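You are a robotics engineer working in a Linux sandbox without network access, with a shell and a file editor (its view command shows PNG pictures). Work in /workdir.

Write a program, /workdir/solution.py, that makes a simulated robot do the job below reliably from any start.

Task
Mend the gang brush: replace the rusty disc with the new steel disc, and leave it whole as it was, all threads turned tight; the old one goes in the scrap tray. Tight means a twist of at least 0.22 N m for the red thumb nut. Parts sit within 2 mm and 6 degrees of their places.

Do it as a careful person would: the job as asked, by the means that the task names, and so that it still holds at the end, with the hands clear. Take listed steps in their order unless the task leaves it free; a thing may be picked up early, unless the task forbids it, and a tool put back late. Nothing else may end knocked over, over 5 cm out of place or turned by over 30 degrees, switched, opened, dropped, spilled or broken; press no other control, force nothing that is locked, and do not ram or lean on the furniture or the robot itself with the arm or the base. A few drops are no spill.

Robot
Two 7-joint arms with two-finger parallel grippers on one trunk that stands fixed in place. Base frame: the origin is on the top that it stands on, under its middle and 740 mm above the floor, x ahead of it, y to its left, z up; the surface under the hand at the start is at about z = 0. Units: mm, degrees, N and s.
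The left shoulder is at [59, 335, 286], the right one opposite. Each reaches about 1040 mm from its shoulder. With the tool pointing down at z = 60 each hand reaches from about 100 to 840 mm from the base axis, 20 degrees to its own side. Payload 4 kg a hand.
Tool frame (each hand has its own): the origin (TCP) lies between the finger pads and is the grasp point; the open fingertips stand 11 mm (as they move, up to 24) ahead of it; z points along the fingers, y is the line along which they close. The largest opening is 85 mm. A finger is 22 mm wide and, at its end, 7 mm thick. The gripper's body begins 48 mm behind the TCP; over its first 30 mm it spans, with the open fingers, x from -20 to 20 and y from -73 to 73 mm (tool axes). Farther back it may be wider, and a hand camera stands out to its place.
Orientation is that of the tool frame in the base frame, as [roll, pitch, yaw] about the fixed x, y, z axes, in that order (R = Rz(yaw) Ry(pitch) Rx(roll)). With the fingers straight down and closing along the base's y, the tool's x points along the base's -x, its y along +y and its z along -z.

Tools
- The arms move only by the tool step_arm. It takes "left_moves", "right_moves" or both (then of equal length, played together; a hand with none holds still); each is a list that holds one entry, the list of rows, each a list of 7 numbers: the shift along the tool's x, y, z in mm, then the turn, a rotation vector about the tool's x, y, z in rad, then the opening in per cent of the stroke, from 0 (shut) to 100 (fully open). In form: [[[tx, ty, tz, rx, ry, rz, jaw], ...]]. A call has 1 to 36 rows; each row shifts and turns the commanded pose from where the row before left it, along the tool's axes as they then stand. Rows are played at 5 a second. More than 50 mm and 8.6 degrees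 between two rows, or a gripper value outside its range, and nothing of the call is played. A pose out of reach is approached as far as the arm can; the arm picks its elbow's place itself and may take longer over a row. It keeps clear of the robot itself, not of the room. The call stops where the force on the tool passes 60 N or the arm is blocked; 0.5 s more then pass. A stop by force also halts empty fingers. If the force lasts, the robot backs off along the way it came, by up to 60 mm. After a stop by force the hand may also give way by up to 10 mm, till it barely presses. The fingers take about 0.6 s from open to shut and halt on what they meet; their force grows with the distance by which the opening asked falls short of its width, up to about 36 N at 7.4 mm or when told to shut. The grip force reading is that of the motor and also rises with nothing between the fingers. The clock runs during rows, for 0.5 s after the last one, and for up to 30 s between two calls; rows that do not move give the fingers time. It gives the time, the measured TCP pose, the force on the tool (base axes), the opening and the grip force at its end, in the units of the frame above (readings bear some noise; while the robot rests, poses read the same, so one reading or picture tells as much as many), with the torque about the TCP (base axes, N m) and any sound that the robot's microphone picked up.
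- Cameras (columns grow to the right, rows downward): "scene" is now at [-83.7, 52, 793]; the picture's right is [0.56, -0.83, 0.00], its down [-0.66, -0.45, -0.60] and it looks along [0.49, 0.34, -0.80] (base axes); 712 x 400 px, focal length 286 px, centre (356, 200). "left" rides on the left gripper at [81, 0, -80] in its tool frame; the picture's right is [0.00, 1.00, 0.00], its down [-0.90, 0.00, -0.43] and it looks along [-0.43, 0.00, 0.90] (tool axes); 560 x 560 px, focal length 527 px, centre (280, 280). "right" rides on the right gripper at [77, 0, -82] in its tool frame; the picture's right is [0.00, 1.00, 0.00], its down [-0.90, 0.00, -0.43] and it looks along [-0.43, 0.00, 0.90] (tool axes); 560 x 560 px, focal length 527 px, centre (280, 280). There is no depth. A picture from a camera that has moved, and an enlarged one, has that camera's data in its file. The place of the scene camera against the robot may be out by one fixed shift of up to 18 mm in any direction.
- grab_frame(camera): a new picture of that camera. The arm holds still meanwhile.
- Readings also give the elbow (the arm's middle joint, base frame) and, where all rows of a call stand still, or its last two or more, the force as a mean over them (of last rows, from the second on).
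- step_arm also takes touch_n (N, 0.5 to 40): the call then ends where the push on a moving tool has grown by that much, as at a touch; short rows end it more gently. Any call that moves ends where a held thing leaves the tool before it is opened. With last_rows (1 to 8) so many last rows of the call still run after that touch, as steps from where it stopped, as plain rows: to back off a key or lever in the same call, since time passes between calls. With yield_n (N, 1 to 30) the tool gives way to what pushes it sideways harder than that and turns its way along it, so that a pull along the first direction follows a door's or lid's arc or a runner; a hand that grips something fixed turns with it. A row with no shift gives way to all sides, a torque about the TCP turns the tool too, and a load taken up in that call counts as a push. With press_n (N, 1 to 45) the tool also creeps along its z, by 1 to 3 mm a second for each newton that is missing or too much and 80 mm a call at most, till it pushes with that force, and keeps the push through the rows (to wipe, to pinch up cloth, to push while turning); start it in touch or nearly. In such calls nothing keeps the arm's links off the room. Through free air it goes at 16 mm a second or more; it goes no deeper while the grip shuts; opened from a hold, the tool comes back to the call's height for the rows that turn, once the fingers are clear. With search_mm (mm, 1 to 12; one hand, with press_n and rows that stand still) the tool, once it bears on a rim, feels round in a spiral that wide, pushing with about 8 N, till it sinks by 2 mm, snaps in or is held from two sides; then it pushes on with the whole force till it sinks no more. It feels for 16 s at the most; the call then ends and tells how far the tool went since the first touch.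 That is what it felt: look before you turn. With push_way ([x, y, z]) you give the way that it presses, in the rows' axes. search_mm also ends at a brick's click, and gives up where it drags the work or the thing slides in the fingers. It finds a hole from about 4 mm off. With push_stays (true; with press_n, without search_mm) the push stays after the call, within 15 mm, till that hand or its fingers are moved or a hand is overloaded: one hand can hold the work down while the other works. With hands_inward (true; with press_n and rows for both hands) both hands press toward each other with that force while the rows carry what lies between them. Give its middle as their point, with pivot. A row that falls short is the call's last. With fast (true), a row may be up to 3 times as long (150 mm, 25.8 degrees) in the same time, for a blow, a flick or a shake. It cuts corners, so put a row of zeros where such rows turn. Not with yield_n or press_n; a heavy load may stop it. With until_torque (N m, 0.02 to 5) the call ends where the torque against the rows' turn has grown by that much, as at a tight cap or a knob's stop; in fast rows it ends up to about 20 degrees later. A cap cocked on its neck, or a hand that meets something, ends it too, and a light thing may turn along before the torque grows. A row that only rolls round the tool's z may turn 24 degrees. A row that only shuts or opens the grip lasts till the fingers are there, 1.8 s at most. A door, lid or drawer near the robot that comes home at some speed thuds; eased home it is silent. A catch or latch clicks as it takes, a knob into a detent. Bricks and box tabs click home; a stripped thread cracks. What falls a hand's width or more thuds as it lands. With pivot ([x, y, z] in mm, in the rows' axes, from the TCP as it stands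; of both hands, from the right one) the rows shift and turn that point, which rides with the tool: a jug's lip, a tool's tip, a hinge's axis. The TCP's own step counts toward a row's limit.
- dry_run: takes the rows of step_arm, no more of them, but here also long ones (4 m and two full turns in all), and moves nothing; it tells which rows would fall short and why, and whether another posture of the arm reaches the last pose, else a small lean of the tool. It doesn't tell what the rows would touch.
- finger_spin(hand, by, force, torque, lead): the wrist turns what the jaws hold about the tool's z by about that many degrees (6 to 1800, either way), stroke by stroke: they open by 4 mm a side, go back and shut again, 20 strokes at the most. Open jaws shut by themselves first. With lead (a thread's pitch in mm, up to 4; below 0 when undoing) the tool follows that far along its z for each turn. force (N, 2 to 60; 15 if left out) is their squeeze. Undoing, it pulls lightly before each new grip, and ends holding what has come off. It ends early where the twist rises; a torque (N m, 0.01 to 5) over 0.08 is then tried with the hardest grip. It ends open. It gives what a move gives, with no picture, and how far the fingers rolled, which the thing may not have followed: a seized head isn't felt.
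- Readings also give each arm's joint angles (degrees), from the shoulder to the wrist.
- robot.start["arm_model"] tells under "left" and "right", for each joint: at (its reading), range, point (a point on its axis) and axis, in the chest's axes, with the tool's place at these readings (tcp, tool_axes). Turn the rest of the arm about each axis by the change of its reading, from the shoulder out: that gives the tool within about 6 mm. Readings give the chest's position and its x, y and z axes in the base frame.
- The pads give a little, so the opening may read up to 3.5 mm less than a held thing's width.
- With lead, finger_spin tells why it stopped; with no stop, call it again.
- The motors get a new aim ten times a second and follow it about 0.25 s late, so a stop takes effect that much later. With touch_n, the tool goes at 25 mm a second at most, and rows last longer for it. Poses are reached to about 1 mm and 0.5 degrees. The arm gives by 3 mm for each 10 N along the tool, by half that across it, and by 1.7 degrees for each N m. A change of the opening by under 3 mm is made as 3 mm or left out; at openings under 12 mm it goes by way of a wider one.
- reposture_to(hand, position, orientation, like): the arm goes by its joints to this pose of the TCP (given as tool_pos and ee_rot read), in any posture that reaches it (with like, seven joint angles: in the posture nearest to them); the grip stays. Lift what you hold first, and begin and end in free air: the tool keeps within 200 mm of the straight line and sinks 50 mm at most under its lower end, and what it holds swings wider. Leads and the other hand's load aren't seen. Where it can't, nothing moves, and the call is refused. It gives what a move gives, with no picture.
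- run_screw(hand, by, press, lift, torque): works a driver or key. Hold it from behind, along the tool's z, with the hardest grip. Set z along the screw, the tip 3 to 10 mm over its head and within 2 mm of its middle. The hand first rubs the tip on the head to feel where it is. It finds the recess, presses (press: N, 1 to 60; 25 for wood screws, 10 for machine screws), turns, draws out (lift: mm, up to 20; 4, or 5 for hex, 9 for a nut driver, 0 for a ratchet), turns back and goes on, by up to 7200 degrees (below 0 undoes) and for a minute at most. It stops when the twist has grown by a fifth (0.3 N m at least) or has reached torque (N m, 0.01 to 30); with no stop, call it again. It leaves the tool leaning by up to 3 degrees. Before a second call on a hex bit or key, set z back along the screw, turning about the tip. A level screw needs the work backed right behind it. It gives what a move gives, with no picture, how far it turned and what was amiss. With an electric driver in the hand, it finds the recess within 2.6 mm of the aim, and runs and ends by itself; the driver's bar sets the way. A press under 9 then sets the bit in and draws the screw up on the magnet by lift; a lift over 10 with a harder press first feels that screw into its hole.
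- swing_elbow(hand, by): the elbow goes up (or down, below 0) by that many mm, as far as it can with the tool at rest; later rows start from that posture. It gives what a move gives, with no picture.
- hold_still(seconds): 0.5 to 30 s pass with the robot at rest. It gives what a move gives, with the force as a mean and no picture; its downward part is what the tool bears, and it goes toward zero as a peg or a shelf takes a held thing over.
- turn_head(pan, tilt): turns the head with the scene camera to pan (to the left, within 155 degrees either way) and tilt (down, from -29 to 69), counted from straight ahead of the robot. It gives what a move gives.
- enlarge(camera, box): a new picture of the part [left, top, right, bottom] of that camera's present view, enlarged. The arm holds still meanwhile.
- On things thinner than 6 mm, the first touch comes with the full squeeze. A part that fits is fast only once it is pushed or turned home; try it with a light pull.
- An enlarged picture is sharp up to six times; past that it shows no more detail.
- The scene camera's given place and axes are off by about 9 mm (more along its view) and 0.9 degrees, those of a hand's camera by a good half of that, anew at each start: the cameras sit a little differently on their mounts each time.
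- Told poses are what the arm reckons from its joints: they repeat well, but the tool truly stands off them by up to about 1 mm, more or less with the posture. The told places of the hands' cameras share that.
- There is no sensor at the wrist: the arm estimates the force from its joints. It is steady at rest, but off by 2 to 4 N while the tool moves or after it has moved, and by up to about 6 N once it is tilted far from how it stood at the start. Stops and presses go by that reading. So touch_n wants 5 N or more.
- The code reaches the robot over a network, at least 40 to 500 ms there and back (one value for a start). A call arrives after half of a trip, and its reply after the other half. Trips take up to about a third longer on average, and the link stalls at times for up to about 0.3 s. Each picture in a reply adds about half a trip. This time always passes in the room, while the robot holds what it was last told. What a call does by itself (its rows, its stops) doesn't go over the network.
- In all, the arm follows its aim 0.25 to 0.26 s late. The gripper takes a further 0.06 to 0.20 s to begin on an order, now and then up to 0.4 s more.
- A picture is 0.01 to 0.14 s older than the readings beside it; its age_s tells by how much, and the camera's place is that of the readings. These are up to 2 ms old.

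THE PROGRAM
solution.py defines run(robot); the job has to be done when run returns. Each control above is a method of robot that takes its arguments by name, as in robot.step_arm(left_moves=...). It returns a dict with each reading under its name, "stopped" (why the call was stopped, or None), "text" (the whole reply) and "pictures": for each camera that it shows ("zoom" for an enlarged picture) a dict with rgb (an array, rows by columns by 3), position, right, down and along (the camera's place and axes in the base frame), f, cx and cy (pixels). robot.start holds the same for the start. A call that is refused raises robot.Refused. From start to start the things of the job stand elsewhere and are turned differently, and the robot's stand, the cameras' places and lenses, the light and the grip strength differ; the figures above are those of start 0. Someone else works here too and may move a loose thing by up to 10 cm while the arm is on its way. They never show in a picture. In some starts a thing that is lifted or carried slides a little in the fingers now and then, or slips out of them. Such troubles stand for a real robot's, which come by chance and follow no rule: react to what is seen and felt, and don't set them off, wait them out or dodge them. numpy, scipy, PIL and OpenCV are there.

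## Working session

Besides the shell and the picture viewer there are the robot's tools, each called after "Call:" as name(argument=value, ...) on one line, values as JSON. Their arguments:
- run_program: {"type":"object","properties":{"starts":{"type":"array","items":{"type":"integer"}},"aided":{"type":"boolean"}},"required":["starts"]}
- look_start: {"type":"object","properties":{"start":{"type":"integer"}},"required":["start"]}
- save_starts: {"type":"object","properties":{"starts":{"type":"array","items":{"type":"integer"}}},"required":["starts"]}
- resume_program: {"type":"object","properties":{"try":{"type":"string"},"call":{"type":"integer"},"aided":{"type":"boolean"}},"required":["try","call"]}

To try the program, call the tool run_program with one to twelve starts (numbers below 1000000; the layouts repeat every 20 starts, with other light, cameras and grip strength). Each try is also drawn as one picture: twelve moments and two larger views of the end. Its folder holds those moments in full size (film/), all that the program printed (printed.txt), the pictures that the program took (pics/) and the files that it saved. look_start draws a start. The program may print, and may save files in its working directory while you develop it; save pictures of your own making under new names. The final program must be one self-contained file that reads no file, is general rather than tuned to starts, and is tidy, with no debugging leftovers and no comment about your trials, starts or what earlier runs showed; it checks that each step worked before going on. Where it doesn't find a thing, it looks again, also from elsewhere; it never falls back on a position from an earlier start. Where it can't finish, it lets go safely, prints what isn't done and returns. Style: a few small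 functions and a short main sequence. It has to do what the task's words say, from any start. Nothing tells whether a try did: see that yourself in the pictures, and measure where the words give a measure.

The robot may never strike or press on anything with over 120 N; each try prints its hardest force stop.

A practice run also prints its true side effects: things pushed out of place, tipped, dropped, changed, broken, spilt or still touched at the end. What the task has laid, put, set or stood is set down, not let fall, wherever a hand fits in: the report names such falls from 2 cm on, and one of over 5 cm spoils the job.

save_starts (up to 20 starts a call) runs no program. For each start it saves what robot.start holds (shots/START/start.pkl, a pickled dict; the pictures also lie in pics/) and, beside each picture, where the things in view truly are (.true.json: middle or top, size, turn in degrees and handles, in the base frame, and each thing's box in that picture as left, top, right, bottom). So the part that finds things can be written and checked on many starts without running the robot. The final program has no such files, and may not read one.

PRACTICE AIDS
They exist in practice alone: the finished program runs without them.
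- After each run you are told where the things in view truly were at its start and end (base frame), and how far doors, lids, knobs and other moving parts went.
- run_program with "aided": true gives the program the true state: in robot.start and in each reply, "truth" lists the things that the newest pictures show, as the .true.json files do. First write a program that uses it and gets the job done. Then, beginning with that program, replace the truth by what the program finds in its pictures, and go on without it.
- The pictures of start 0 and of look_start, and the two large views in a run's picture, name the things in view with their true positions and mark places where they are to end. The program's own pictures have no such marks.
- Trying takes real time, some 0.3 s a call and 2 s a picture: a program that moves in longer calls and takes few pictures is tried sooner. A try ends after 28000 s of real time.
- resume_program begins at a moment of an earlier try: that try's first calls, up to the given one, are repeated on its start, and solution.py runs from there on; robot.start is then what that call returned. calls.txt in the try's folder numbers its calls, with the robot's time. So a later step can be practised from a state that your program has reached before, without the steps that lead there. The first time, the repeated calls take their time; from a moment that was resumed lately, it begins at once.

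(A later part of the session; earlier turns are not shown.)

Call:
run_program(starts=[212,213,214,215,216,217,218,219,220,221,222,223])

```text
start 212: the program ran to its end; ended at 1363 s after 668 calls; force stops 0; side effects: none; picture: runs/044_start212/film.png
truly, at the start (base frame, mm): steel disc middle [206.0, 368.0, 6.0], turned -86.0 degrees; brass disc middle [396.0, 495.0, 82.0], turned -135.0 degrees; steel disc middle [396.0, 495.0, 106.0], turned -135.0 degrees; red thumb nut middle [396.0, 495.0, 122.0], turned -135.0 degrees; rusty disc middle [396.0, 495.0, 58.0], turned -135.0 degrees; scrap top [502.0, 672.0, 4.0], turned -135.0 degrees; leaflet middle [520.0, 228.0, 133.0], turned -125.0 degrees; scrap tray middle [502.0, 672.0, 15.0], turned -135.0 degrees
truly, at the end (base frame, mm): steel disc middle [396.0, 495.0, 58.0], turned 174.0 degrees; brass disc middle [396.0, 495.0, 82.0], turned -135.0 degrees; steel disc middle [396.0, 495.0, 106.0], turned -135.0 degrees; red thumb nut middle [396.0, 495.0, 122.0], turned -100.0 degrees; rusty disc middle [501.0, 671.0, 10.0], turned -155.0 degrees; scrap top [502.0, 672.0, 4.0], turned -135.0 degrees
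truly, parts that move: brown mailer right inner wall turns from 90 (shut) to 0 (open) degrees: 0 at the start, 0 to 0 on the way, 0 at the end; brown mailer right outer wall turns from 90 (shut) to 0 (open) degrees: -0 at the start, -0 to -0 on the way, -0 at the end
nut: the fingers do not hold it
The brush is mended.

start 213: the program ran to its end; ended at 1395 s after 667 calls; force stops 0; side effects: none; picture: runs/044_start213/film.png
truly, at the start (base frame, mm): steel disc middle [236.0, 475.0, 6.0], turned 19.0 degrees; brass disc middle [255.0, 354.0, 82.0], turned -135.0 degrees; steel disc middle [255.0, 354.0, 106.0], turned -135.0 degrees; red thumb nut middle [255.0, 354.0, 122.0], turned -135.0 degrees; rusty disc middle [255.0, 354.0, 58.0], turned -135.0 degrees; scrap top [361.0, 530.0, 4.0], turned -135.0 degrees; scrap tray middle [361.0, 530.0, 15.0], turned -135.0 degrees; leaflet middle [467.0, 225.0, 133.0], turned -134.0 degrees; seal carton middle [544.0, 714.0, 10.0], turned -51.0 degrees; brass impeller middle [629.0, 629.0, 9.0], turned -135.0 degrees
truly, at the end (base frame, mm): steel disc middle [254.0, 354.0, 58.0], turned -40.0 degrees; brass disc middle [254.0, 354.0, 82.0], turned -136.0 degrees; steel disc middle [254.0, 354.0, 106.0], turned -137.0 degrees; red thumb nut middle [255.0, 354.0, 122.0], turned 115.0 degrees; rusty disc middle [358.0, 529.0, 10.0], turned -115.0 degrees; scrap top [361.0, 530.0, 4.0], turned -135.0 degrees
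truly, parts that move: brown mailer right inner wall turns from 90 (shut) to 0 (open) degrees: 0 at the start, 0 to 0 on the way, 0 at the end; brown mailer right wall top turns from 90 (shut) to 0 (open) degrees: 0 at the start, 0 to 0 on the way, 0 at the end; brown mailer right outer wall turns from 90 (shut) to 0 (open) degrees: -0 at the start, -0 to -0 on the way, -0 at the end; brown mailer right back ear turns from 90 (shut) to 0 (open) degrees: 0 at the start, 0 to 0 on the way, 0 at the end; brown mailer right front ear turns from 90 (shut) to 0 (open) degrees: -0 at the start, -0 to -0 on the way, -0 at the end; brown mailer right lid wing turns from 90 (shut) to 0 (open) degrees: 0 at the start, 0 to 0 on the way, 0 at the end
The brush is mended.

start 214: the program ran to its end; ended at 1733 s after 726 calls; force stops 0; side effects: none; picture: runs/044_start214/film.png
truly, at the start (base frame, mm): steel disc middle [95.0, 208.0, 6.0], turned -98.0 degrees; brass disc middle [184.0, 283.0, 82.0], turned -135.0 degrees; steel disc middle [184.0, 283.0, 106.0], turned -135.0 degrees; red thumb nut middle [184.0, 283.0, 122.0], turned -135.0 degrees; rusty disc middle [184.0, 283.0, 58.0], turned -135.0 degrees; scrap top [290.0, 460.0, 4.0], turned -135.0 degrees; leaflet middle [395.0, 196.0, 133.0], turned -150.0 degrees; scrap tray middle [290.0, 460.0, 15.0], turned -135.0 degrees; brass impeller middle [559.0, 559.0, 9.0], turned -135.0 degrees; seal carton middle [474.0, 643.0, 10.0], turned -51.0 degrees
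truly, at the end (base frame, mm): steel disc middle [184.0, 283.0, 58.0], turned 152.0 degrees; brass disc middle [184.0, 283.0, 82.0], turned -131.0 degrees; steel disc middle [183.0, 283.0, 106.0], turned -134.0 degrees; red thumb nut middle [184.0, 283.0, 122.0], turned -58.0 degrees; rusty disc middle [291.0, 460.0, 10.0], turned 156.0 degrees; scrap top [290.0, 460.0, 4.0], turned -135.0 degrees
truly, parts that move: brown mailer right inner wall turns from 90 (shut) to 0 (open) degrees: 0 at the start, 0 to 0 on the way, 0 at the end; brown mailer right wall top turns from 90 (shut) to 0 (open) degrees: 0 at the start, 0 to 0 on the way, 0 at the end; brown mailer right outer wall turns from 90 (shut) to 0 (open) degrees: -0 at the start, -0 to -0 on the way, -0 at the end
nut: reposture_to was refused: it found no way there; nothing moved
The brush is mended.

start 215: the program ran to its end; ended at 1535 s after 754 calls; force stops 0; side effects: none; picture: runs/044_start215/film.png
truly, at the start (base frame, mm): steel disc middle [44.0, 140.0, 6.0], turned 71.0 degrees; brass disc middle [148.0, 247.0, 82.0], turned -135.0 degrees; steel disc middle [148.0, 247.0, 106.0], turned -135.0 degrees; red thumb nut middle [148.0, 247.0, 122.0], turned -135.0 degrees; rusty disc middle [148.0, 247.0, 58.0], turned -135.0 degrees; scrap top [255.0, 424.0, 4.0], turned -135.0 degrees; leaflet middle [340.0, 6.0, 133.0], turned -136.0 degrees; seal carton middle [438.0, 608.0, 10.0], turned -51.0 degrees; scrap tray middle [255.0, 424.0, 15.0], turned -135.0 degrees; brass impeller middle [523.0, 523.0, 9.0], turned -135.0 degrees; brown mailer right inner wall middle [543.0, 667.0, 2.0], turned to 0.0 degrees (shut 90.0, open 0.0)
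truly, at the end (base frame, mm): steel disc middle [149.0, 248.0, 58.0], turned 42.0 degrees; brass disc middle [149.0, 248.0, 82.0], turned -135.0 degrees; steel disc middle [149.0, 248.0, 106.0], turned -134.0 degrees; red thumb nut middle [148.0, 247.0, 122.0], turned 26.0 degrees; rusty disc middle [255.0, 423.0, 10.0], turned -144.0 degrees; scrap top [255.0, 424.0, 4.0], turned -135.0 degrees
truly, parts that move: brown mailer right inner wall turns from 90 (shut) to 0 (open) degrees: 0 at the start, 0 to 0 on the way, 0 at the end; brown mailer right wall top turns from 90 (shut) to 0 (open) degrees: 0 at the start, 0 to 0 on the way, 0 at the end; brown mailer right outer wall turns from 90 (shut) to 0 (open) degrees: -0 at the start, -0 to -0 on the way, -0 at the end
spacer: it did not come down on its place
The brush is mended.

start 216: the program ran to its end; ended at 2075 s after 912 calls; force stops 0; side effects: none; picture: runs/044_start216/film.png
truly, at the start (base frame, mm): steel disc middle [82.0, 231.0, 6.0], turned -37.0 degrees; brass disc middle [255.0, 354.0, 82.0], turned -135.0 degrees; steel disc middle [255.0, 354.0, 106.0], turned -135.0 degrees; red thumb nut middle [255.0, 354.0, 122.0], turned -135.0 degrees; rusty disc middle [255.0, 354.0, 58.0], turned -135.0 degrees; scrap top [361.0, 530.0, 4.0], turned -135.0 degrees; leaflet middle [399.0, 97.0, 133.0], turned -145.0 degrees; scrap tray middle [361.0, 530.0, 15.0], turned -135.0 degrees
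truly, at the end (base frame, mm): steel disc middle [255.0, 354.0, 58.0], turned -32.0 degrees; brass disc middle [255.0, 354.0, 82.0], turned -139.0 degrees; steel disc middle [255.0, 354.0, 106.0], turned -45.0 degrees; red thumb nut middle [254.0, 354.0, 122.0], turned 51.0 degrees; rusty disc middle [359.0, 529.0, 10.0], turned -125.0 degrees; scrap top [361.0, 530.0, 4.0], turned -135.0 degrees
truly, parts that move: brown mailer right inner wall turns from 90 (shut) to 0 (open) degrees: 0 at the start, 0 to 0 on the way, 0 at the end; brown mailer right lid wing turns from 90 (shut) to 0 (open) degrees: 0 at the start, 0 to 0 on the way, 0 at the end; brown mailer right back ear turns from 90 (shut) to 0 (open) degrees: 0 at the start, 0 to 0 on the way, 0 at the end; brown mailer right outer wall turns from 90 (shut) to 0 (open) degrees: -0 at the start, -0 to -0 on the way, -0 at the end; brown mailer right front ear turns from 90 (shut) to 0 (open) degrees: -0 at the start, -0 to -0 on the way, -0 at the end
nut: stopped (left hand): the held thing left the tool; the commanded pose is now the measured one
nut: stopped (left hand): the held thing left the tool; the commanded pose is now the measured one
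brass disc: stopped (left hand): the held thing left the tool; the commanded pose is now the measured one
new disc: it is not where it was
new disc: reposture_to was refused: it found no way there; nothing moved
nut: it is not on the spindle
Not done: the nut is nowhere to be seen. nut: lost; new disc: spindle; steel disc: spindle; spacer: spindle; brass disc: spindle; spacer: spindle; rusty disc: tray;

start 217: the program ran to its end; ended at 1375 s after 646 calls; force stops 0; side effects: none; picture: runs/044_start217/film.png
truly, at the start (base frame, mm): brass disc middle [255.0, 354.0, 82.0], turned -135.0 degrees; steel disc middle [255.0, 354.0, 106.0], turned -135.0 degrees; red thumb nut middle [255.0, 354.0, 122.0], turned -135.0 degrees; rusty disc middle [255.0, 354.0, 58.0], turned -135.0 degrees; scrap top [361.0, 530.0, 4.0], turned -135.0 degrees; leaflet middle [471.0, 233.0, 133.0], turned -153.0 degrees; scrap tray middle [361.0, 530.0, 15.0], turned -135.0 degrees
truly, at the end (base frame, mm): steel disc middle [255.0, 354.0, 58.0], turned -135.0 degrees; brass disc middle [255.0, 353.0, 82.0], turned -139.0 degrees; steel disc middle [255.0, 353.0, 106.0], turned -135.0 degrees; red thumb nut middle [255.0, 354.0, 122.0], turned -103.0 degrees; rusty disc middle [364.0, 527.0, 10.0], turned -96.0 degrees; scrap top [361.0, 530.0, 4.0], turned -135.0 degrees
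truly, parts that move: brown mailer right inner wall turns from 90 (shut) to 0 (open) degrees: 0 at the start, 0 to 0 on the way, 0 at the end; brown mailer right back ear turns from 90 (shut) to 0 (open) degrees: 0 at the start, 0 to 0 on the way, 0 at the end; brown mailer right outer wall turns from 90 (shut) to 0 (open) degrees: -0 at the start, -0 to -0 on the way, -0 at the end; brown mailer right lid wing turns from 90 (shut) to 0 (open) degrees: 0 at the start, 0 to 0 on the way, 0 at the end
The brush is mended.

start 218: the program ran to its end; ended at 1454 s after 727 calls; force stops 0; side effects: none; picture: runs/044_start218/film.png
truly, at the start (base frame, mm): steel disc middle [206.0, 378.0, 6.0], turned 38.0 degrees; brass disc middle [325.0, 424.0, 82.0], turned -135.0 degrees; steel disc middle [325.0, 424.0, 106.0], turned -135.0 degrees; red thumb nut middle [325.0, 424.0, 122.0], turned -135.0 degrees; rusty disc middle [325.0, 424.0, 58.0], turned -135.0 degrees; scrap top [431.0, 601.0, 4.0], turned -135.0 degrees; leaflet middle [541.0, 342.0, 133.0], turned -123.0 degrees; scrap tray middle [431.0, 601.0, 15.0], turned -135.0 degrees
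truly, at the end (base frame, mm): steel disc middle [325.0, 424.0, 58.0], turned -112.0 degrees; brass disc middle [325.0, 425.0, 82.0], turned -150.0 degrees; steel disc middle [326.0, 424.0, 106.0], turned -135.0 degrees; red thumb nut middle [325.0, 424.0, 122.0], turned 42.0 degrees; rusty disc middle [431.0, 602.0, 10.0], turned -135.0 degrees; scrap top [431.0, 601.0, 4.0], turned -135.0 degrees
truly, parts that move: brown mailer right inner wall turns from 90 (shut) to 0 (open) degrees: 0 at the start, 0 to 0 on the way, 0 at the end; brown mailer right outer wall turns from 90 (shut) to 0 (open) degrees: -0 at the start, -0 to -0 on the way, -0 at the end
spacer: stopped (left hand): the held thing left the tool; the commanded pose is now the measured one
spacer: the fingers do not hold it
The brush is mended.

start 219: the program ran to its end; ended at 1479 s after 657 calls; force stops 0; side effects: none; picture: runs/044_start219/film.png
truly, at the start (base frame, mm): steel disc middle [98.0, 191.0, 6.0], turned -128.0 degrees; brass disc middle [184.0, 283.0, 82.0], turned -135.0 degrees; steel disc middle [184.0, 283.0, 106.0], turned -135.0 degrees; red thumb nut middle [184.0, 283.0, 122.0], turned -135.0 degrees; rusty disc middle [184.0, 283.0, 58.0], turned -135.0 degrees; scrap top [290.0, 460.0, 4.0], turned -135.0 degrees; brass impeller middle [559.0, 559.0, 9.0], turned -135.0 degrees; seal carton middle [474.0, 643.0, 10.0], turned -51.0 degrees; scrap tray middle [290.0, 460.0, 15.0], turned -135.0 degrees; leaflet middle [408.0, 195.0, 133.0], turned -142.0 degrees; brown mailer right inner wall middle [578.0, 703.0, 2.0], turned to 0.0 degrees (shut 90.0, open 0.0); brown mailer right wall top middle [603.0, 727.0, 2.0], turned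 to 0.0 degrees (shut 90.0, open 0.0); brown mailer right outer wall middle [627.0, 752.0, 2.0], turned to -0.0 degrees (shut 90.0, open 0.0); brown mailer right back ear middle [696.0, 697.0, 2.0], turned to 0.0 degrees (shut 90.0, open 0.0)
truly, at the end (base frame, mm): steel disc middle [184.0, 283.0, 58.0], turned -148.0 degrees; brass disc middle [184.0, 283.0, 82.0], turned -136.0 degrees; steel disc middle [184.0, 283.0, 106.0], turned -136.0 degrees; red thumb nut middle [184.0, 283.0, 122.0], turned -161.0 degrees; rusty disc middle [290.0, 461.0, 10.0], turned 162.0 degrees; scrap top [290.0, 460.0, 4.0], turned -135.0 degrees
truly, parts that move: brown mailer right inner wall turns from 90 (shut) to 0 (open) degrees: 0 at the start, 0 to 0 on the way, 0 at the end; brown mailer right wall top turns from 90 (shut) to 0 (open) degrees: 0 at the start, 0 to 0 on the way, 0 at the end; brown mailer right outer wall turns from 90 (shut) to 0 (open) degrees: -0 at the start, -0 to -0 on the way, -0 at the end; brown mailer right back ear turns from 90 (shut) to 0 (open) degrees: 0 at the start, 0 to 0 on the way, 0 at the end
nut: reposture_to was refused: it found no way there; nothing moved
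The brush is mended.

start 220: the program ran to its end; ended at 1263 s after 647 calls; force stops 0; side effects: none; picture: runs/044_start220/film.png
truly, at the start (base frame, mm): steel disc middle [185.0, 386.0, 6.0], turned -80.0 degrees; brass disc middle [255.0, 354.0, 82.0], turned -135.0 degrees; steel disc middle [255.0, 354.0, 106.0], turned -135.0 degrees; red thumb nut middle [255.0, 354.0, 122.0], turned -135.0 degrees; rusty disc middle [255.0, 354.0, 58.0], turned -135.0 degrees; scrap top [361.0, 530.0, 4.0], turned -135.0 degrees; leaflet middle [366.0, 200.0, 133.0], turned -126.0 degrees; scrap tray middle [361.0, 530.0, 15.0], turned -135.0 degrees
truly, at the end (base frame, mm): steel disc middle [254.0, 354.0, 58.0], turned 109.0 degrees; black spacer middle [254.0, 353.0, 70.0], turned 4.0 degrees; brass disc middle [272.0, -89.0, 6.0], turned 159.0 degrees; black spacer middle [9.0, 191.0, 6.0], turned -104.0 degrees; steel disc middle [148.0, 230.0, 6.0], turned -34.0 degrees; red thumb nut middle [510.0, 490.0, 10.0], turned -84.0 degrees; rusty disc middle [359.0, 531.0, 10.0], turned -75.0 degrees; scrap top [361.0, 530.0, 4.0], turned -135.0 degrees; leaflet middle [366.0, 200.0, 133.0], turned -126.0 degrees
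truly, parts that move: brown mailer right inner wall turns from 90 (shut) to 0 (open) degrees: 0 at the start, 0 to 0 on the way, 0 at the end; brown mailer right back ear turns from 90 (shut) to 0 (open) degrees: 0 at the start, 0 to 0 on the way, 0 at the end; brown mailer right outer wall turns from 90 (shut) to 0 (open) degrees: -0 at the start, -0 to -0 on the way, -0 at the end; brown mailer right lid wing turns from 90 (shut) to 0 (open) degrees: 0 at the start, 0 to 0 on the way, 0 at the end; brown mailer right front ear turns from 90 (shut) to 0 (open) degrees: -0 at the start, -0 to -0 on the way, -0 at the end
brass disc: the fingers do not hold it
spacer: reposture_to was refused: it found no way there; nothing moved
brass disc: the fingers do not hold it
brass disc: the fingers do not hold it
brass disc: no clear way for the left arm
brass disc: no clear way for the left arm
brass disc: no clear way for the left arm
brass disc: no clear way for the left arm
brass disc: no clear way for the left arm
brass disc: no clear way for the left arm
brass disc: no clear way for the left arm
brass disc: no clear way for the left arm
brass disc: no clear way for the left arm
brass disc: no clear way for the left arm
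brass disc: no clear way for the left arm
brass disc: no clear way for the left arm
brass disc: no clear way for the left arm
brass disc: no clear way for the left arm
brass disc: no clear way for the left arm
brass disc: no clear way for the left arm
Not done: the brass disc did not get to the spindle. nut: bench; new disc: spindle; steel disc: bench; spacer: bench; brass disc: bench; spacer: spindle; rusty disc: tray;
The arm is not back at rest: no clear way for the left arm.

start 221: the program ran to its end; ended at 1402 s after 669 calls; force stops 0; side effects: none; picture: runs/044_start221/film.png
truly, at the start (base frame, mm): steel disc middle [138.0, 165.0, 6.0], turned 139.0 degrees; brass disc middle [184.0, 283.0, 82.0], turned -135.0 degrees; steel disc middle [184.0, 283.0, 106.0], turned -135.0 degrees; red thumb nut middle [184.0, 283.0, 122.0], turned -135.0 degrees; rusty disc middle [184.0, 283.0, 58.0], turned -135.0 degrees; scrap top [290.0, 460.0, 4.0], turned -135.0 degrees; leaflet middle [389.0, 60.0, 133.0], turned -119.0 degrees; scrap tray middle [290.0, 460.0, 15.0], turned -135.0 degrees; seal carton middle [474.0, 643.0, 10.0], turned -51.0 degrees; brass impeller middle [559.0, 559.0, 9.0], turned -135.0 degrees; brown mailer right inner wall middle [578.0, 703.0, 2.0], turned to 0.0 degrees (shut 90.0, open 0.0)
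truly, at the end (base frame, mm): steel disc middle [184.0, 283.0, 58.0], turned 129.0 degrees; brass disc middle [184.0, 283.0, 82.0], turned -146.0 degrees; steel disc middle [184.0, 283.0, 106.0], turned -136.0 degrees; red thumb nut middle [184.0, 283.0, 122.0], turned 21.0 degrees; rusty disc middle [288.0, 461.0, 10.0], turned -145.0 degrees; scrap top [290.0, 460.0, 4.0], turned -135.0 degrees
truly, parts that move: brown mailer right inner wall turns from 90 (shut) to 0 (open) degrees: 0 at the start, 0 to 0 on the way, 0 at the end; brown mailer right wall top turns from 90 (shut) to 0 (open) degrees: 0 at the start, 0 to 0 on the way, 0 at the end; brown mailer right outer wall turns from 90 (shut) to 0 (open) degrees: -0 at the start, -0 to -0 on the way, -0 at the end
nut: reposture_to was refused: it found no way there; nothing moved
The brush is mended.

start 222: the program ran to its end; ended at 1393 s after 662 calls; force stops 0; side effects: none; picture: runs/044_start222/film.png
truly, at the start (base frame, mm): steel disc middle [187.0, 400.0, 6.0], turned 102.0 degrees; brass disc middle [325.0, 424.0, 82.0], turned -135.0 degrees; steel disc middle [325.0, 424.0, 106.0], turned -135.0 degrees; red thumb nut middle [325.0, 424.0, 122.0], turned -135.0 degrees; rusty disc middle [325.0, 424.0, 58.0], turned -135.0 degrees; scrap top [431.0, 601.0, 4.0], turned -135.0 degrees; leaflet middle [587.0, 259.0, 133.0], turned -119.0 degrees; scrap tray middle [431.0, 601.0, 15.0], turned -135.0 degrees
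truly, at the end (base frame, mm): steel disc middle [325.0, 424.0, 58.0], turned -1.0 degrees; brass disc middle [325.0, 425.0, 82.0], turned -136.0 degrees; steel disc middle [325.0, 425.0, 106.0], turned -127.0 degrees; red thumb nut middle [325.0, 424.0, 122.0], turned -57.0 degrees; rusty disc middle [433.0, 600.0, 10.0], turned -125.0 degrees; scrap top [431.0, 601.0, 4.0], turned -135.0 degrees
truly, parts that move: brown mailer right inner wall turns from 90 (shut) to 0 (open) degrees: 0 at the start, 0 to 0 on the way, 0 at the end; brown mailer right outer wall turns from 90 (shut) to 0 (open) degrees: -0 at the start, -0 to -0 on the way, -0 at the end
new disc: it is not where it was
The brush is mended.

start 223: the program ran to its end; ended at 1482 s after 722 calls; force stops 0; side effects: none; picture: runs/044_start223/film.png
truly, at the start (base frame, mm): steel disc middle [291.0, 542.0, 6.0], turned -66.0 degrees; brass disc middle [325.0, 424.0, 82.0], turned -135.0 degrees; steel disc middle [325.0, 424.0, 106.0], turned -135.0 degrees; red thumb nut middle [325.0, 424.0, 122.0], turned -135.0 degrees; rusty disc middle [325.0, 424.0, 58.0], turned -135.0 degrees; scrap top [431.0, 601.0, 4.0], turned -135.0 degrees; leaflet middle [447.0, 195.0, 133.0], turned -127.0 degrees; scrap tray middle [431.0, 601.0, 15.0], turned -135.0 degrees
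truly, at the end (base frame, mm): steel disc middle [326.0, 424.0, 58.0], turned -136.0 degrees; brass disc middle [325.0, 424.0, 82.0], turned -145.0 degrees; steel disc middle [325.0, 424.0, 106.0], turned -135.0 degrees; red thumb nut middle [325.0, 424.0, 122.0], turned 96.0 degrees; rusty disc middle [430.0, 598.0, 10.0], turned -107.0 degrees; scrap top [431.0, 601.0, 4.0], turned -135.0 degrees
truly, parts that move: brown mailer right inner wall turns from 90 (shut) to 0 (open) degrees: 0 at the start, 0 to 0 on the way, 0 at the end; brown mailer right outer wall turns from 90 (shut) to 0 (open) degrees: -0 at the start, -0 to -0 on the way, -0 at the end; brown mailer right front ear turns from 90 (shut) to 0 (open) degrees: -0 at the start, -0 to -0 on the way, -0 at the end; brown mailer right back ear turns from 90 (shut) to 0 (open) degrees: 0 at the start, 0 to 0 on the way, 0 at the end; brown mailer right lid wing turns from 90 (shut) to 0 (open) degrees: 0 at the start, 0 to 0 on the way, 0 at the end
new disc: it has moved
nut: it is not where it was
The brush is mended.
```

View /workdir/runs/044_start216/film.png

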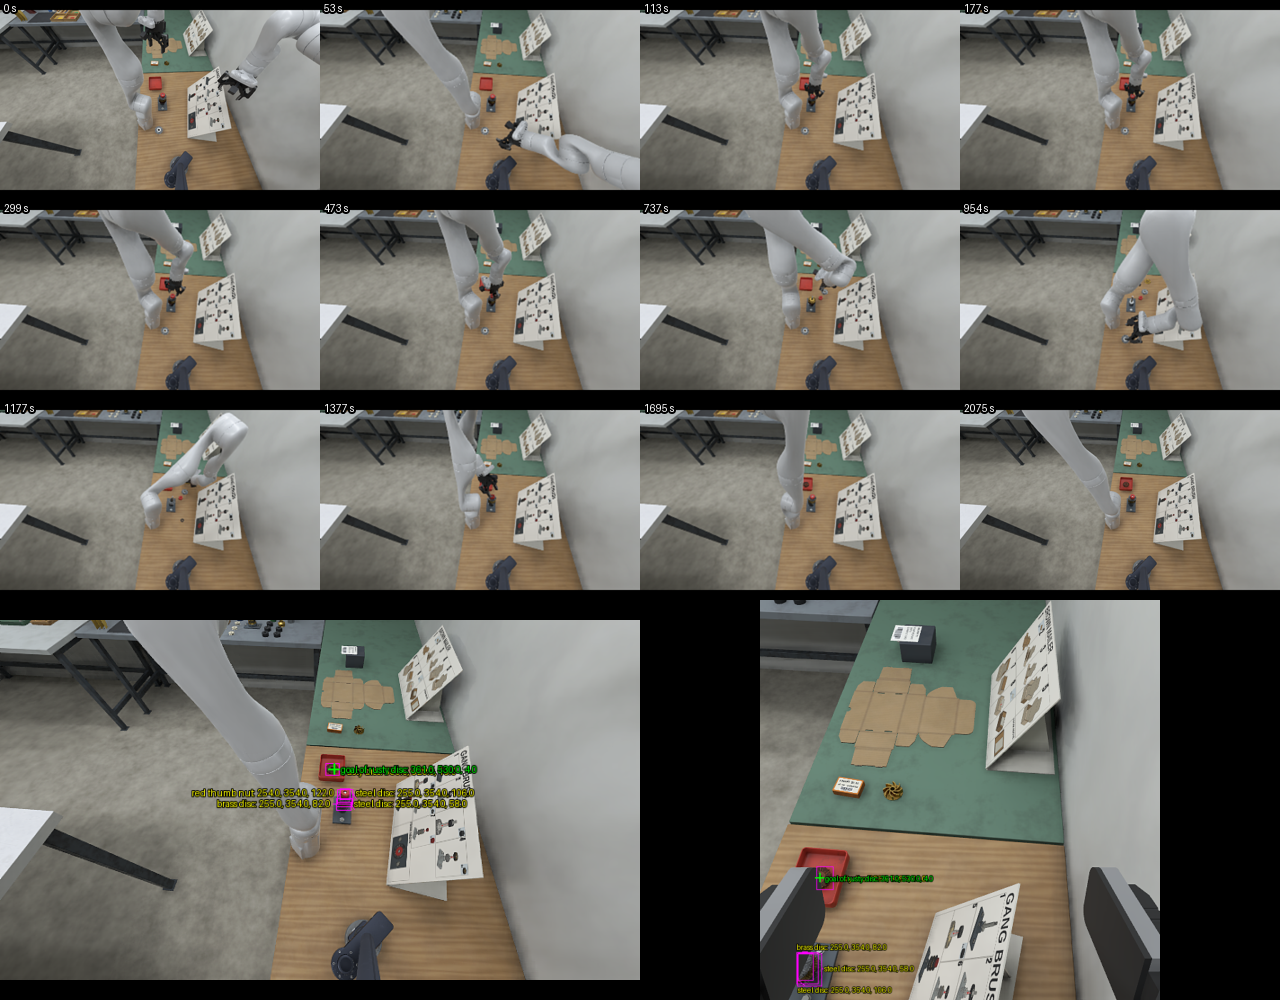

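View /workdir/runs/044_start220/film.png

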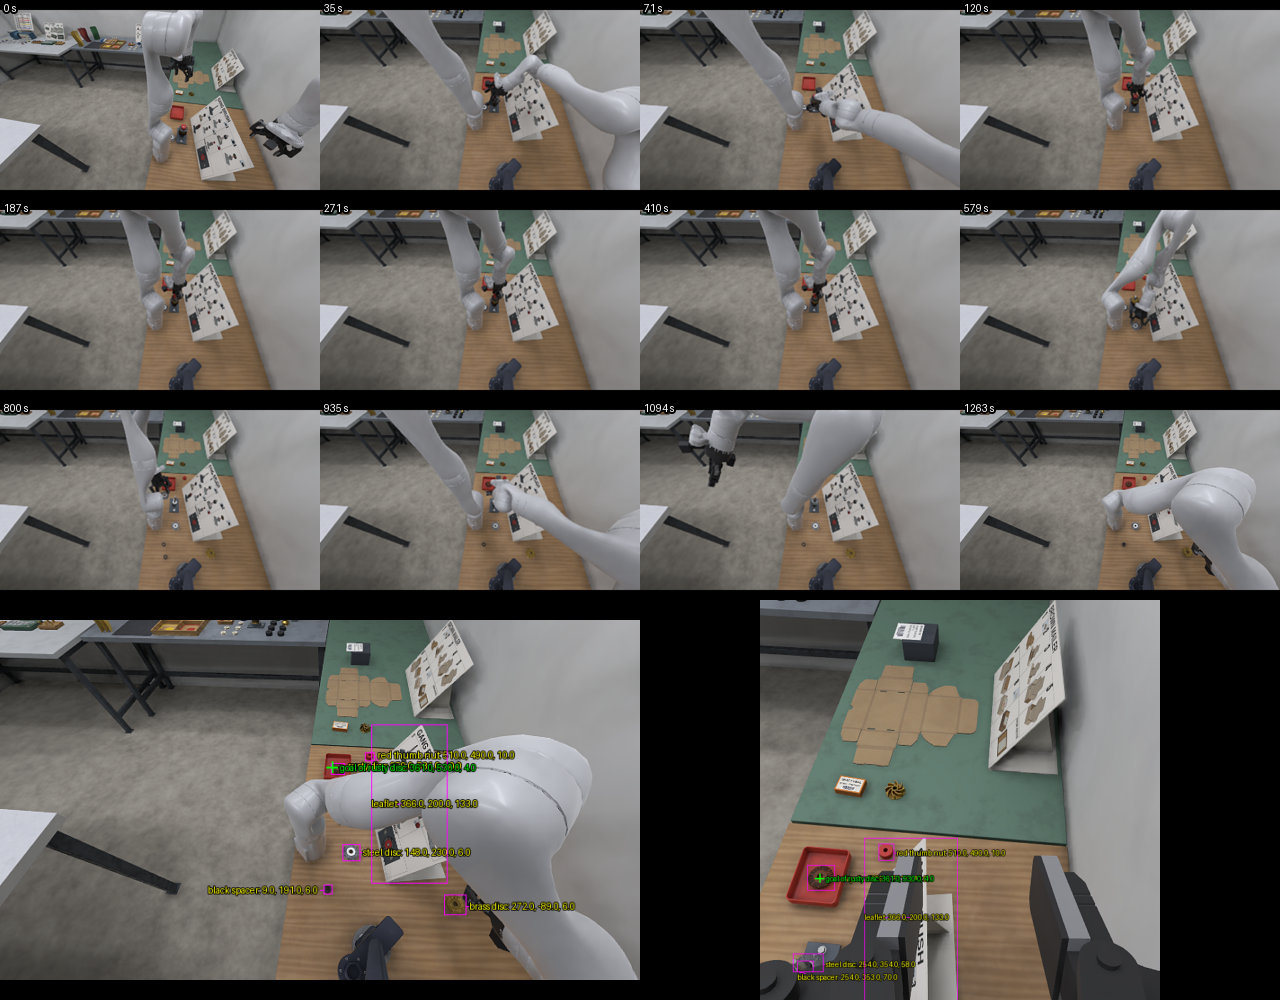

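```bash
cd /workdir && sed -n 312,690p solution.py
```

```text
    """One arm: its kinematics and its plain moves."""

    def __init__(self, robot, hand):
        self.robot, self.hand, self.reply = robot, hand, robot.start
        model, chest = robot.start['arm_model'][hand], np.array(robot.start['chest position'])
        self.zero, self.range, self.axis = (np.array(model[key]) for key in ('at', 'range', 'axis'))
        self.point, self.tcp, self.axes = model['point'] + chest, model['tcp'] + chest, np.transpose(model['tool_axes'])
        self.opening, self.aim = 85, self.pose()
        self.mount = calibrate(robot.start['pictures'][hand], *self.aim, self.read('opening'))
        self.station = None    # how it takes hold on the spindle
        self.spindle = None    # where it sees the spindle from there

    def read(self, name):
        return np.array(self.reply[f'{self.hand}_{name}'])

    def pose(self):
        return self.read('tool_pos'), Rotation.from_euler('xyz', self.read('ee_rot'), degrees=True).as_matrix()

    def holds(self, part):
        least = part.kind.height if part.on_rim else part.kind.width
        return least - 5 < self.read('opening') < part.shape.width + 4

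    def view(self):
        picture = self.robot.grab_frame(camera=self.hand)['pictures'][self.hand]
        if self.mount is None and self.opening:
            self.mount = calibrate(picture, *self.pose(), self.read('opening'))
        return View(picture, self.mount)

    def forward(self, postures):
        """Places of the seven joints and the TCP, and the tool's axes."""
        axes, shift, places = np.eye(3), np.zeros(3), []
        for i, point in enumerate(self.point):
            places.append(axes @ point + shift)
            turn = np.multiply.outer(postures[..., i] - self.zero[i], self.axis[i])
            axes = axes @ Rotation.from_rotvec(turn, degrees=True).as_matrix()
            shift = places[-1] - axes @ point
        return np.stack(np.broadcast_arrays(*places, axes @ self.tcp + shift), -2), axes @ self.axes

    def postures(self, tcp, axes, flip):
        """Joint angles that reach these poses with the elbow up; flip (1 or -1) picks the wrist's side."""
        straight, rest = self.forward(np.zeros(7))
        upper, fore, hand = np.diff(straight[1::2, 2])
        x, y, z = (tcp - hand * axes[..., 2] - level(straight[0], straight[1, 2])).T
        bend = np.arccos(np.clip((x * x + y * y + z * z - upper ** 2 - fore ** 2) / (2 * upper * fore), -1, 1))
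        tilt = np.arctan2(np.hypot(x, y), z) - np.arctan2(fore * np.sin(bend), upper + fore * np.cos(bend))
        swing, way = np.arctan2(y, x), self.axis[0, 2]
        forearm = Rotation.from_euler('ZY', np.column_stack([swing, tilt + bend]))
        wrist = (forearm.inv() * Rotation.from_matrix(axes @ rest.T)).as_euler('ZYZ')
        wrist = (wrist + (flip < 0) * np.array([np.pi, 0, np.pi])) * [-way, flip, -way]
        return (np.degrees(np.column_stack([swing * way, tilt, 0 * x, bend, wrist])) + 180) % 360 - 180

    def clearance(self, postures, balls, blocks):
        """Least distance between the blocks and the forearm, wrist and hand."""
        places, axes = self.forward(postures)
        hand = places[:, 7:] + balls[:, :3] @ axes.transpose(0, 2, 1)
        forearm = np.linspace(places[:, 3], places[:, 5], 6, axis=1)
        return np.minimum((gap(hand, blocks) - balls[:, 3]).min(1), gap(forearm, blocks).min(1) - 55)

    def level_ways(self, start, end):
        """Ways between two postures on which the hand turns only about the upright, so that a part stays level."""
        places, axes = self.forward(np.array([start, end]))
        *tilt, yaw = Rotation.from_matrix(axes[1] @ axes[0].T).as_rotvec(degrees=True)
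        along = np.linspace(0, 1, 25)[:, None]
        bows = np.random.default_rng(0).normal(0, (50, 50, 30, 25), (120, 2, 4))
        bows[0] = 0
        for bow in bows if norm(tilt) < 6 else ():
            for turn in (yaw, yaw - 360 * np.sign(yaw)):
                way = along * [*(places[1, 7] - places[0, 7]), turn] + np.sin(np.pi * along * [1, 2]) @ bow
                turned = Rotation.from_rotvec(way[:, 3:] * UP, degrees=True).as_matrix() @ axes[0]
                way = self.postures(places[0, 7] + way[:, :3], turned, np.sign(end[5]))
                way[[0, -1]] = start, end
                steps = abs(np.diff(way, axis=0)).max(1)
                if steps.max() < 50 and self.slack(way) > 0:
                    yield way[np.linspace(0, 24, min(int(steps.sum() / 30) + 2, 9), dtype=int)]

    def free_ways(self, start, end):
        """Ways between two postures: straight, over the top, and round."""
        yield np.array([start, end])
        detours = np.random.default_rng(0).normal((0, -10, 0, 0, 0, 0, 0), (15, 10, 0, 20, 20, 20, 20), (300, 2, 7))
        detours *= np.linspace(.4, 2.5, 300)[:, None, None]
        detours[:4] = np.outer((-6, -12, -24, -40), np.eye(7)[1])[:, None]
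        for first, last in detours:
            yield np.clip([start, start + first, end + last, end], *(self.range + [1, -1]).T)

    def slack(self, postures):
        """How far the joints stay from their limits, and the elbow from being straight."""
        return min((postures - self.range[:, 0]).min(), (self.range[:, 1] - postures).min(), postures[:, 3].min() - 15)

    def call(self, tool, **args):
        try:
            self.reply = getattr(self.robot, tool)(**args)
        except self.robot.Refused as why:
            raise Setback(f'{tool} was refused: {why}') from None
        if self.reply['stopped']:
            self.aim = self.pose()
        return self.reply['stopped'] or ''

    def slide(self, goal, axes=None, stride=40, **guard):
        """Move the TCP along a straight line; tells whether something stopped it."""
        start, before = self.aim
        axes = before if axes is None else axes
        turn = Rotation.from_matrix(before.T @ axes).as_rotvec()
        n = min(int(max(norm(goal - start) / stride, norm(turn) / .14)) + 1, 36)
        steps = (goal - start) / n @ (before @ Rotation.from_rotvec(np.outer(range(n), turn / n)).as_matrix())
        rows = [[*step.tolist(), *(turn / n).tolist(), self.opening / .85] for step in steps]
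        if self.call('step_arm', **{f'{self.hand}_moves': [rows]}, **guard):
            return True
        if norm(self.pose()[0] - goal) > 10:
            self.aim = self.pose()
            raise Setback(f'the {self.hand} hand fell short')
        self.aim = goal, axes
        return False

    def rise(self, z, **guard):
        return self.slide(level(self.aim[0], z), **guard)

    def grip(self, opening):
        self.opening = opening
        self.slide(self.aim[0])

    def swing(self, posture, most=70):
        """Go by the joints, in hops short enough to keep to the straight line between the postures."""
        start = self.read('joint angles')
        for hop in np.linspace(start, posture, int(abs(posture - start).max() / most) + 2)[1:]:
            places, axes = self.forward(hop)
            try:
                stopped = self.call('reposture_to', hand=self.hand, position=places[7].tolist(), like=hop.tolist(),
                                    orientation=Rotation.from_matrix(axes).as_euler('xyz', degrees=True).tolist())
            except Setback:
                if most < 15:
                    raise
                return self.swing(posture, most / 2)
            if stopped:
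                raise Setback(stopped)
            self.aim = places[7], axes


# ---------------------------------------------------------------- planning

class Bench:
    """What is known of the work place, and the choice of ways through it."""

    def __init__(self, robot):
        self.robot = robot
        self.arms = [Arm(robot, 'right'), Arm(robot, 'left')]    # the one at work comes first
        self.parts = []
        self.top = None                                          # points of the bench top
        self.spots = []                                          # (worth, point) of those with room, the best first
        self.brush = self.plate_yaw = self.tray = self.tray_yaw = self.leaflet = None
        self.current, self.failed = None, []                     # the plan in use, and those that led to a setback
        self.gauge = None                                        # a slanting look at the tight nut: plan and result

    def other(self, arm):
        return self.arms[arm is self.arms[0]]

    def map(self, view):
        """Lay out the bench from the scene camera; gives the likeliest place of a loose disc."""
        step = 4
        points = sheet(np.array([250, 250, 0]), 600, step)
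        tint, seen = view.tints(points), view.sees(points)
        tint -= np.median(tint[seen & (abs(norm(points, axis=2) - 140) < 40)], 0)
        wood = ndimage.binary_opening(seen & (abs(tint) < .08).all(2), iterations=2)
        wood &= largest(ndimage.binary_dilation(wood, iterations=10))
        top = hull(wood)
        pale = ndimage.binary_fill_holes(top & ~wood & (abs(tint[..., 0] + .12) < .12))
        leaflet = largest(ndimage.binary_opening(pale, iterations=12))
        leaflet = pale & ndimage.binary_dilation(leaflet, iterations=40, mask=pale)
        nut = points[lone_patch(tint[..., 0] > .3, top & ~leaflet, 44 / step)]
        self.brush = level(nut + (view.at - nut) * TIP / view.at[2], 0)
        self.tray, self.tray_yaw, _ = find_tray(view, self.brush, 400)
        self.leaflet = find_leaflet(points[leaflet], self.brush)
        room = step * ndimage.distance_transform_edt(wood)
        worth = np.minimum(room, 90) / 5 - norm(points - self.brush, axis=2) / 8
        grid = (np.indices(top.shape) % 5 == 0).all(0)
        self.top, free = points[grid & top], grid & (room > 50)
        self.spots = sorted(zip(worth[free], points[free]), key=lambda spot: -spot[0])
        return points[lone_patch(~wood, top & ~leaflet & (gap(points, TRUNK) > 50), DISC.width / step)]

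    def blocks(self, arm, target=None, berth=BERTH):
        """The obstacles for an arm; whatever stands at the target is the work itself, not an obstacle."""
        things = [block(part.at, part.at[2] + part.shape.height, part.shape.width / 2)
                  for part in self.parts if part.place in ('bench', 'tray')]
        if self.brush is not None:
            empty = [part.seat for part in self.parts if part.seat and part.place in ('bench', 'hand')]
            stack = min(empty, default=PERCH + NUT.height)
            things += [block(self.brush, stack, DISC.width / 2), block(self.brush, TIP + 5, SPINDLE.width)]
        things = [thing for thing in things if target is None or norm(thing[:2] - target[:2]) > 10]
        things += [block(other.point[0], 340 if other is arm else 700, 47) for other in self.arms]
        if self.plate_yaw is not None:
            things.append(block(self.brush, 8, half=PLATE, yaw=self.plate_yaw))
        if self.tray is not None:
            for side in range(4):
                yaw, (out, along) = self.tray_yaw + 90 * side, np.roll(TRAY, side)
                things.append(block(self.tray + (out - 2) * direction(yaw), 30, 2, (0, along - 2), yaw))
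        if self.leaflet is not None:
            middle, half, yaw = self.leaflet
            things.append(block(middle, 2 * LEAFLET[1] + berth, berth, half, yaw, .5))
        return things + TRUNK + WALLS

    def plan(self, arm, shape, at, lean=LEAN, sweep=0, back=0, headings=range(0, 360, 10), berth=BERTH):
        """The best way to come straight down on a part (or short of it by back) and roll there by sweep, or None."""
        rolls = np.linspace(0, sweep, abs(sweep) // 10 + 1)
        share, roll = np.transpose([(1, 0), (.7, 0), (.4, 0), (.15, 0)] + [(0, roll) for roll in rolls])
        stages = np.add.outer(headings, roll).ravel()
        tcp = at + grip_offset(shape, stages, lean) - back * direction(stages)
        tcp[:, 2] += np.resize(share, len(tcp)) * (HOVER - tcp[:, 2])
        blocks, plans = self.blocks(arm, at, berth), []
        if sweep:    # a spin is only allowed farther from the arms' feet
            blocks += [block(other.point[0], 215, 56) for other in self.arms]
        elif arm.hand == 'right':    # the resting left shoulder sticks out to both sides
            blocks.append(block(self.other(arm).point[0], 340, 47, (berth + 12, 0), REST['left'][0]))
        for flip in (1, -1):
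            postures = arm.postures(tcp, tool_axes(stages, lean), flip)
            clear = arm.clearance(postures, hand_balls(shape.width + PLAY), blocks).reshape(len(headings), -1).min(1)
            for heading, room, way in zip(headings, clear, postures.reshape(len(headings), -1, 7)):
                slack, whirl = arm.slack(way), abs(np.diff(way, axis=0)).max()
                if room > 1 and slack > 1 and whirl < 60:
                    travel = abs(way[0] - arm.read('joint angles')).max()
                    bend = 35 if at[2] > TIP else min(abs(way[:, 5]).min(), 35)
                    merit = min(room, 20) + min(slack, 10) + min(bend / 1.5, 2 * bend - 27) + abs(sweep) / 3
                    merit -= travel / 7 + 12 * self.failures(arm, way[0])
                    plans.append(Plan(arm, way[0], heading, lean, sweep, merit))
        return self.best(plans)

    def failures(self, arm, posture):
        return sum(bad.arm is arm and abs(bad.posture - posture).max() < 30 for bad in self.failed)

    def best(self, plans):
        """The best of the plans there are; a change of arms counts against one."""
        return max(filter(None, plans), key=lambda plan: plan.merit - 15 * (plan.arm is not self.arms[0]), default=None)

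    def plan_for(self, arm, place, part=None):
        """How this arm would take hold of a part, or let go of it, on the spindle, in the tray or where it lies."""
        if place == 'spindle':
            arm.station = arm.station or self.plan(arm, DISC, level(self.brush, SEATS[0]))
            return arm.station
        return self.plan(arm, part.shape, part.at if place == part.place else self.tray)

    def corner_plan(self, part):
        """How to get at a loose part in a tight corner: at another lean or, failing that, with less room to spare."""
        for leans, step, berth in (((0, 20, LEAN, 55), 10, BERTH), (range(-40, 71, 10), 5, 4)):
            plan = self.best(self.plan(arm, part.shape, part.at, lean, headings=range(0, 360, step), berth=berth)
                             for arm in self.arms for lean in leans)
            if plan and self.failures(plan.arm, plan.posture) < 2:
                break
        return plan

    def spin_plan(self, way):
        """How to take the nut from above, with room to roll it down (1) or up (-1)."""
        return self.best(self.plan(arm, NUT, level(self.brush, SEATS[-1]), 0, -sweep * way)
                         for arm in self.arms for sweep in (40, 70, 100, 130, 160))

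    def parking(self, arm, part, lean, goal):
        """A free spot where this arm can leave a part, and whence an arm can take it on to the goal."""
        takers = [other for other in self.arms if self.plan_for(other, 'tray' if goal == 'tray' else 'spindle', part)]
        again = 0 if part.on_rim else LEAN
        others = [block(other.at, 20, other.shape.width / 2) for other in self.parts if other.place == 'bench']
        others += [block(self.tray, 30, 15, TRAY, self.tray_yaw), block(self.brush, 8, max(PLATE))]
        choices = []
        for worth, spot in self.spots:
            plan = gap(spot, others) > part.shape.width / 2 + 22 and self.plan(arm, part.shape, spot, lean)
            onward = plan and self.best(self.plan(other, part.shape, spot, again) for other in takers)
            if onward:
                choices.append((worth + plan.merit + onward.merit - 15 * (onward.arm is not arm), plan, spot))
            if len(choices) == 40:
                break
        if not choices:
            raise Setback('there is no room to put it down')
        choices = [choice[1:] for choice in sorted(choices, key=lambda choice: -choice[0])[:10]]
        ends = [np.array([arm.read('joint angles'), plan.posture]) for plan, _ in choices]
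        return next((choice for choice, way in zip(choices, ends) if self.clear(arm, way, arm.level_ways)), choices[0])

    def clear(self, arm, ends, ways):
        """The stops of the best of the ways between two postures; none if none keeps clear of things."""
        blocks, balls = self.blocks(arm), np.vstack([hand_balls(85), (0, 0, 0, DISC.width / 2)])
        other = self.other(arm)
        resting = other.forward(np.array(REST[other.hand]))[0][3:]

        def measure(path):
            places = arm.forward(path)[0]
            apart = norm(places[:, 3:, None] - resting, axis=3).min() - 180
            room = min(arm.clearance(path, balls, blocks).min(), places[:, 7, 2].min() - 120, apart, 20)
            return room, norm(np.diff(places[:, 7], axis=0), axis=1).sum()

        (at_ends, straight), choices = measure(ends), []
        for stops in ways(*ends):
            room, length = measure(np.linspace(stops[:-1], stops[1:], 60 // len(stops), axis=1).reshape(-1, 7))
            if room > at_ends - 4 and length < 1.1 * straight + 20:
                return list(stops[1:])
            if room > min(at_ends - 3, 2):
                turning = abs(np.diff(stops, axis=0)).max(1).sum()
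                choices.append((min(room, 12) - length / 40 - turning / 15, list(stops[1:])))
        return max(choices, key=lambda choice: choice[0])[1] if choices else []

    def route(self, start, plan):
        """Stops from a posture to where a plan begins, on a level way if there is one."""
        arm, ends = plan.arm, np.array([start, plan.posture])
        return self.clear(arm, ends, arm.level_ways) or self.clear(arm, ends, arm.free_ways)

    def travel(self, plan):
        """Swing an arm to where its plan begins, once the other has made room; gives that arm."""
        if plan is None:
            raise Setback('no arm gets there')
        if plan.arm is not self.arms[0]:
            self.rest()
            self.arms.reverse()
        self.current = plan
        stops = self.route(plan.arm.read('joint angles'), plan)
        if not stops:
            raise Setback(f'no clear way for the {plan.arm.hand} arm')
        for stop in stops:
            plan.arm.swing(stop)
        return plan.arm

    def rest(self):
        arm = self.arms[0]
        self.travel(Plan(arm, np.array(REST[arm.hand])))


# ---------------------------------------------------------------- looking

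def look_at(bench, target, back, arms=None):
    """A picture of a place from above, taken from that far back, or None if no arm gets there."""
    plan = bench.best(bench.plan(arm, DISC, level(target, HOVER - 25), back=back) for arm in arms or bench.arms)
    try:
        return bench.travel(plan).view()
    except Setback:
        return None


def sight(bench, view, part, reach):
    """Tells whether the view shows the part within reach of where it should be, and notes its place."""
    others = [other.at for other in bench.parts if other is not part and other.place in ('bench', 'tray')]
    if view and part.on_rim:
        top, _ = find_on_rim(view, part, reach, others) or (None, None)
    else:
        top = view and find(view, part.shape, part.colour, part.at + part.shape.height * UP, reach, others)
    if top is not None:
        part.at = level(top, part.at[2])
    return top is not None


def make_out(bench, view, part, reach):
    """Like sight, but a lost nut or spacer that does not stand flat is also sought on its rim."""
    for part.on_rim in (False, True) if part.place == 'lost' and part.kind in ON_RIM else (False,):
        if sight(bench, view, part, reach):
            return True
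    return False


def search(bench, part):
    """Sweep the bench with a hand camera, from where the part should be outward, till two views agree on it."""
    near = part.at
    for back in (100, 30):
        unseen = bench.top[norm(bench.top - near, axis=1) < 450]
        while len(unseen):
            part.at = level(unseen[norm(unseen - near, axis=1).argmin()], near[2])
            unseen = unseen[norm((unseen - part.at)[:, :2], axis=1) > 100]
            if make_out(bench, look_at(bench, part.at, back), part, 170):
                if make_out(bench, look_at(bench, part.at, 0) or look_at(bench, part.at, 60), part, 10):
                    return
    raise DeadEnd(f'the {part.name} is nowhere to be seen')


def inspect_tray(bench, arms=None):
    """Measure the tray with a hand camera, from elsewhere if not all of it shows."""
    for back in (130, 100, 160, 70):
        view = look_at(bench, bench.tray, back, arms)
        if view:
            bench.tray, bench.tray_yaw, half = find_tray(view, bench.tray, 200)
            if abs(half - TRAY).max() < 6:
                return
    raise Setback('no view shows the whole tray')


def note_resting_place(bench, part):
    in_tray = gap(part.at, [block(bench.tray, 99, half=TRAY, yaw=bench.tray_yaw)]) < -10
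    on_foot = gap(part.at, [block(bench.brush, 99, half=PLATE, yaw=bench.plate_yaw)]) < 0
    part.place, part.at = 'tray' if in_tray else 'bench', level(part.at, bench.tray[2] if in_tray else 8 * on_foot)
```

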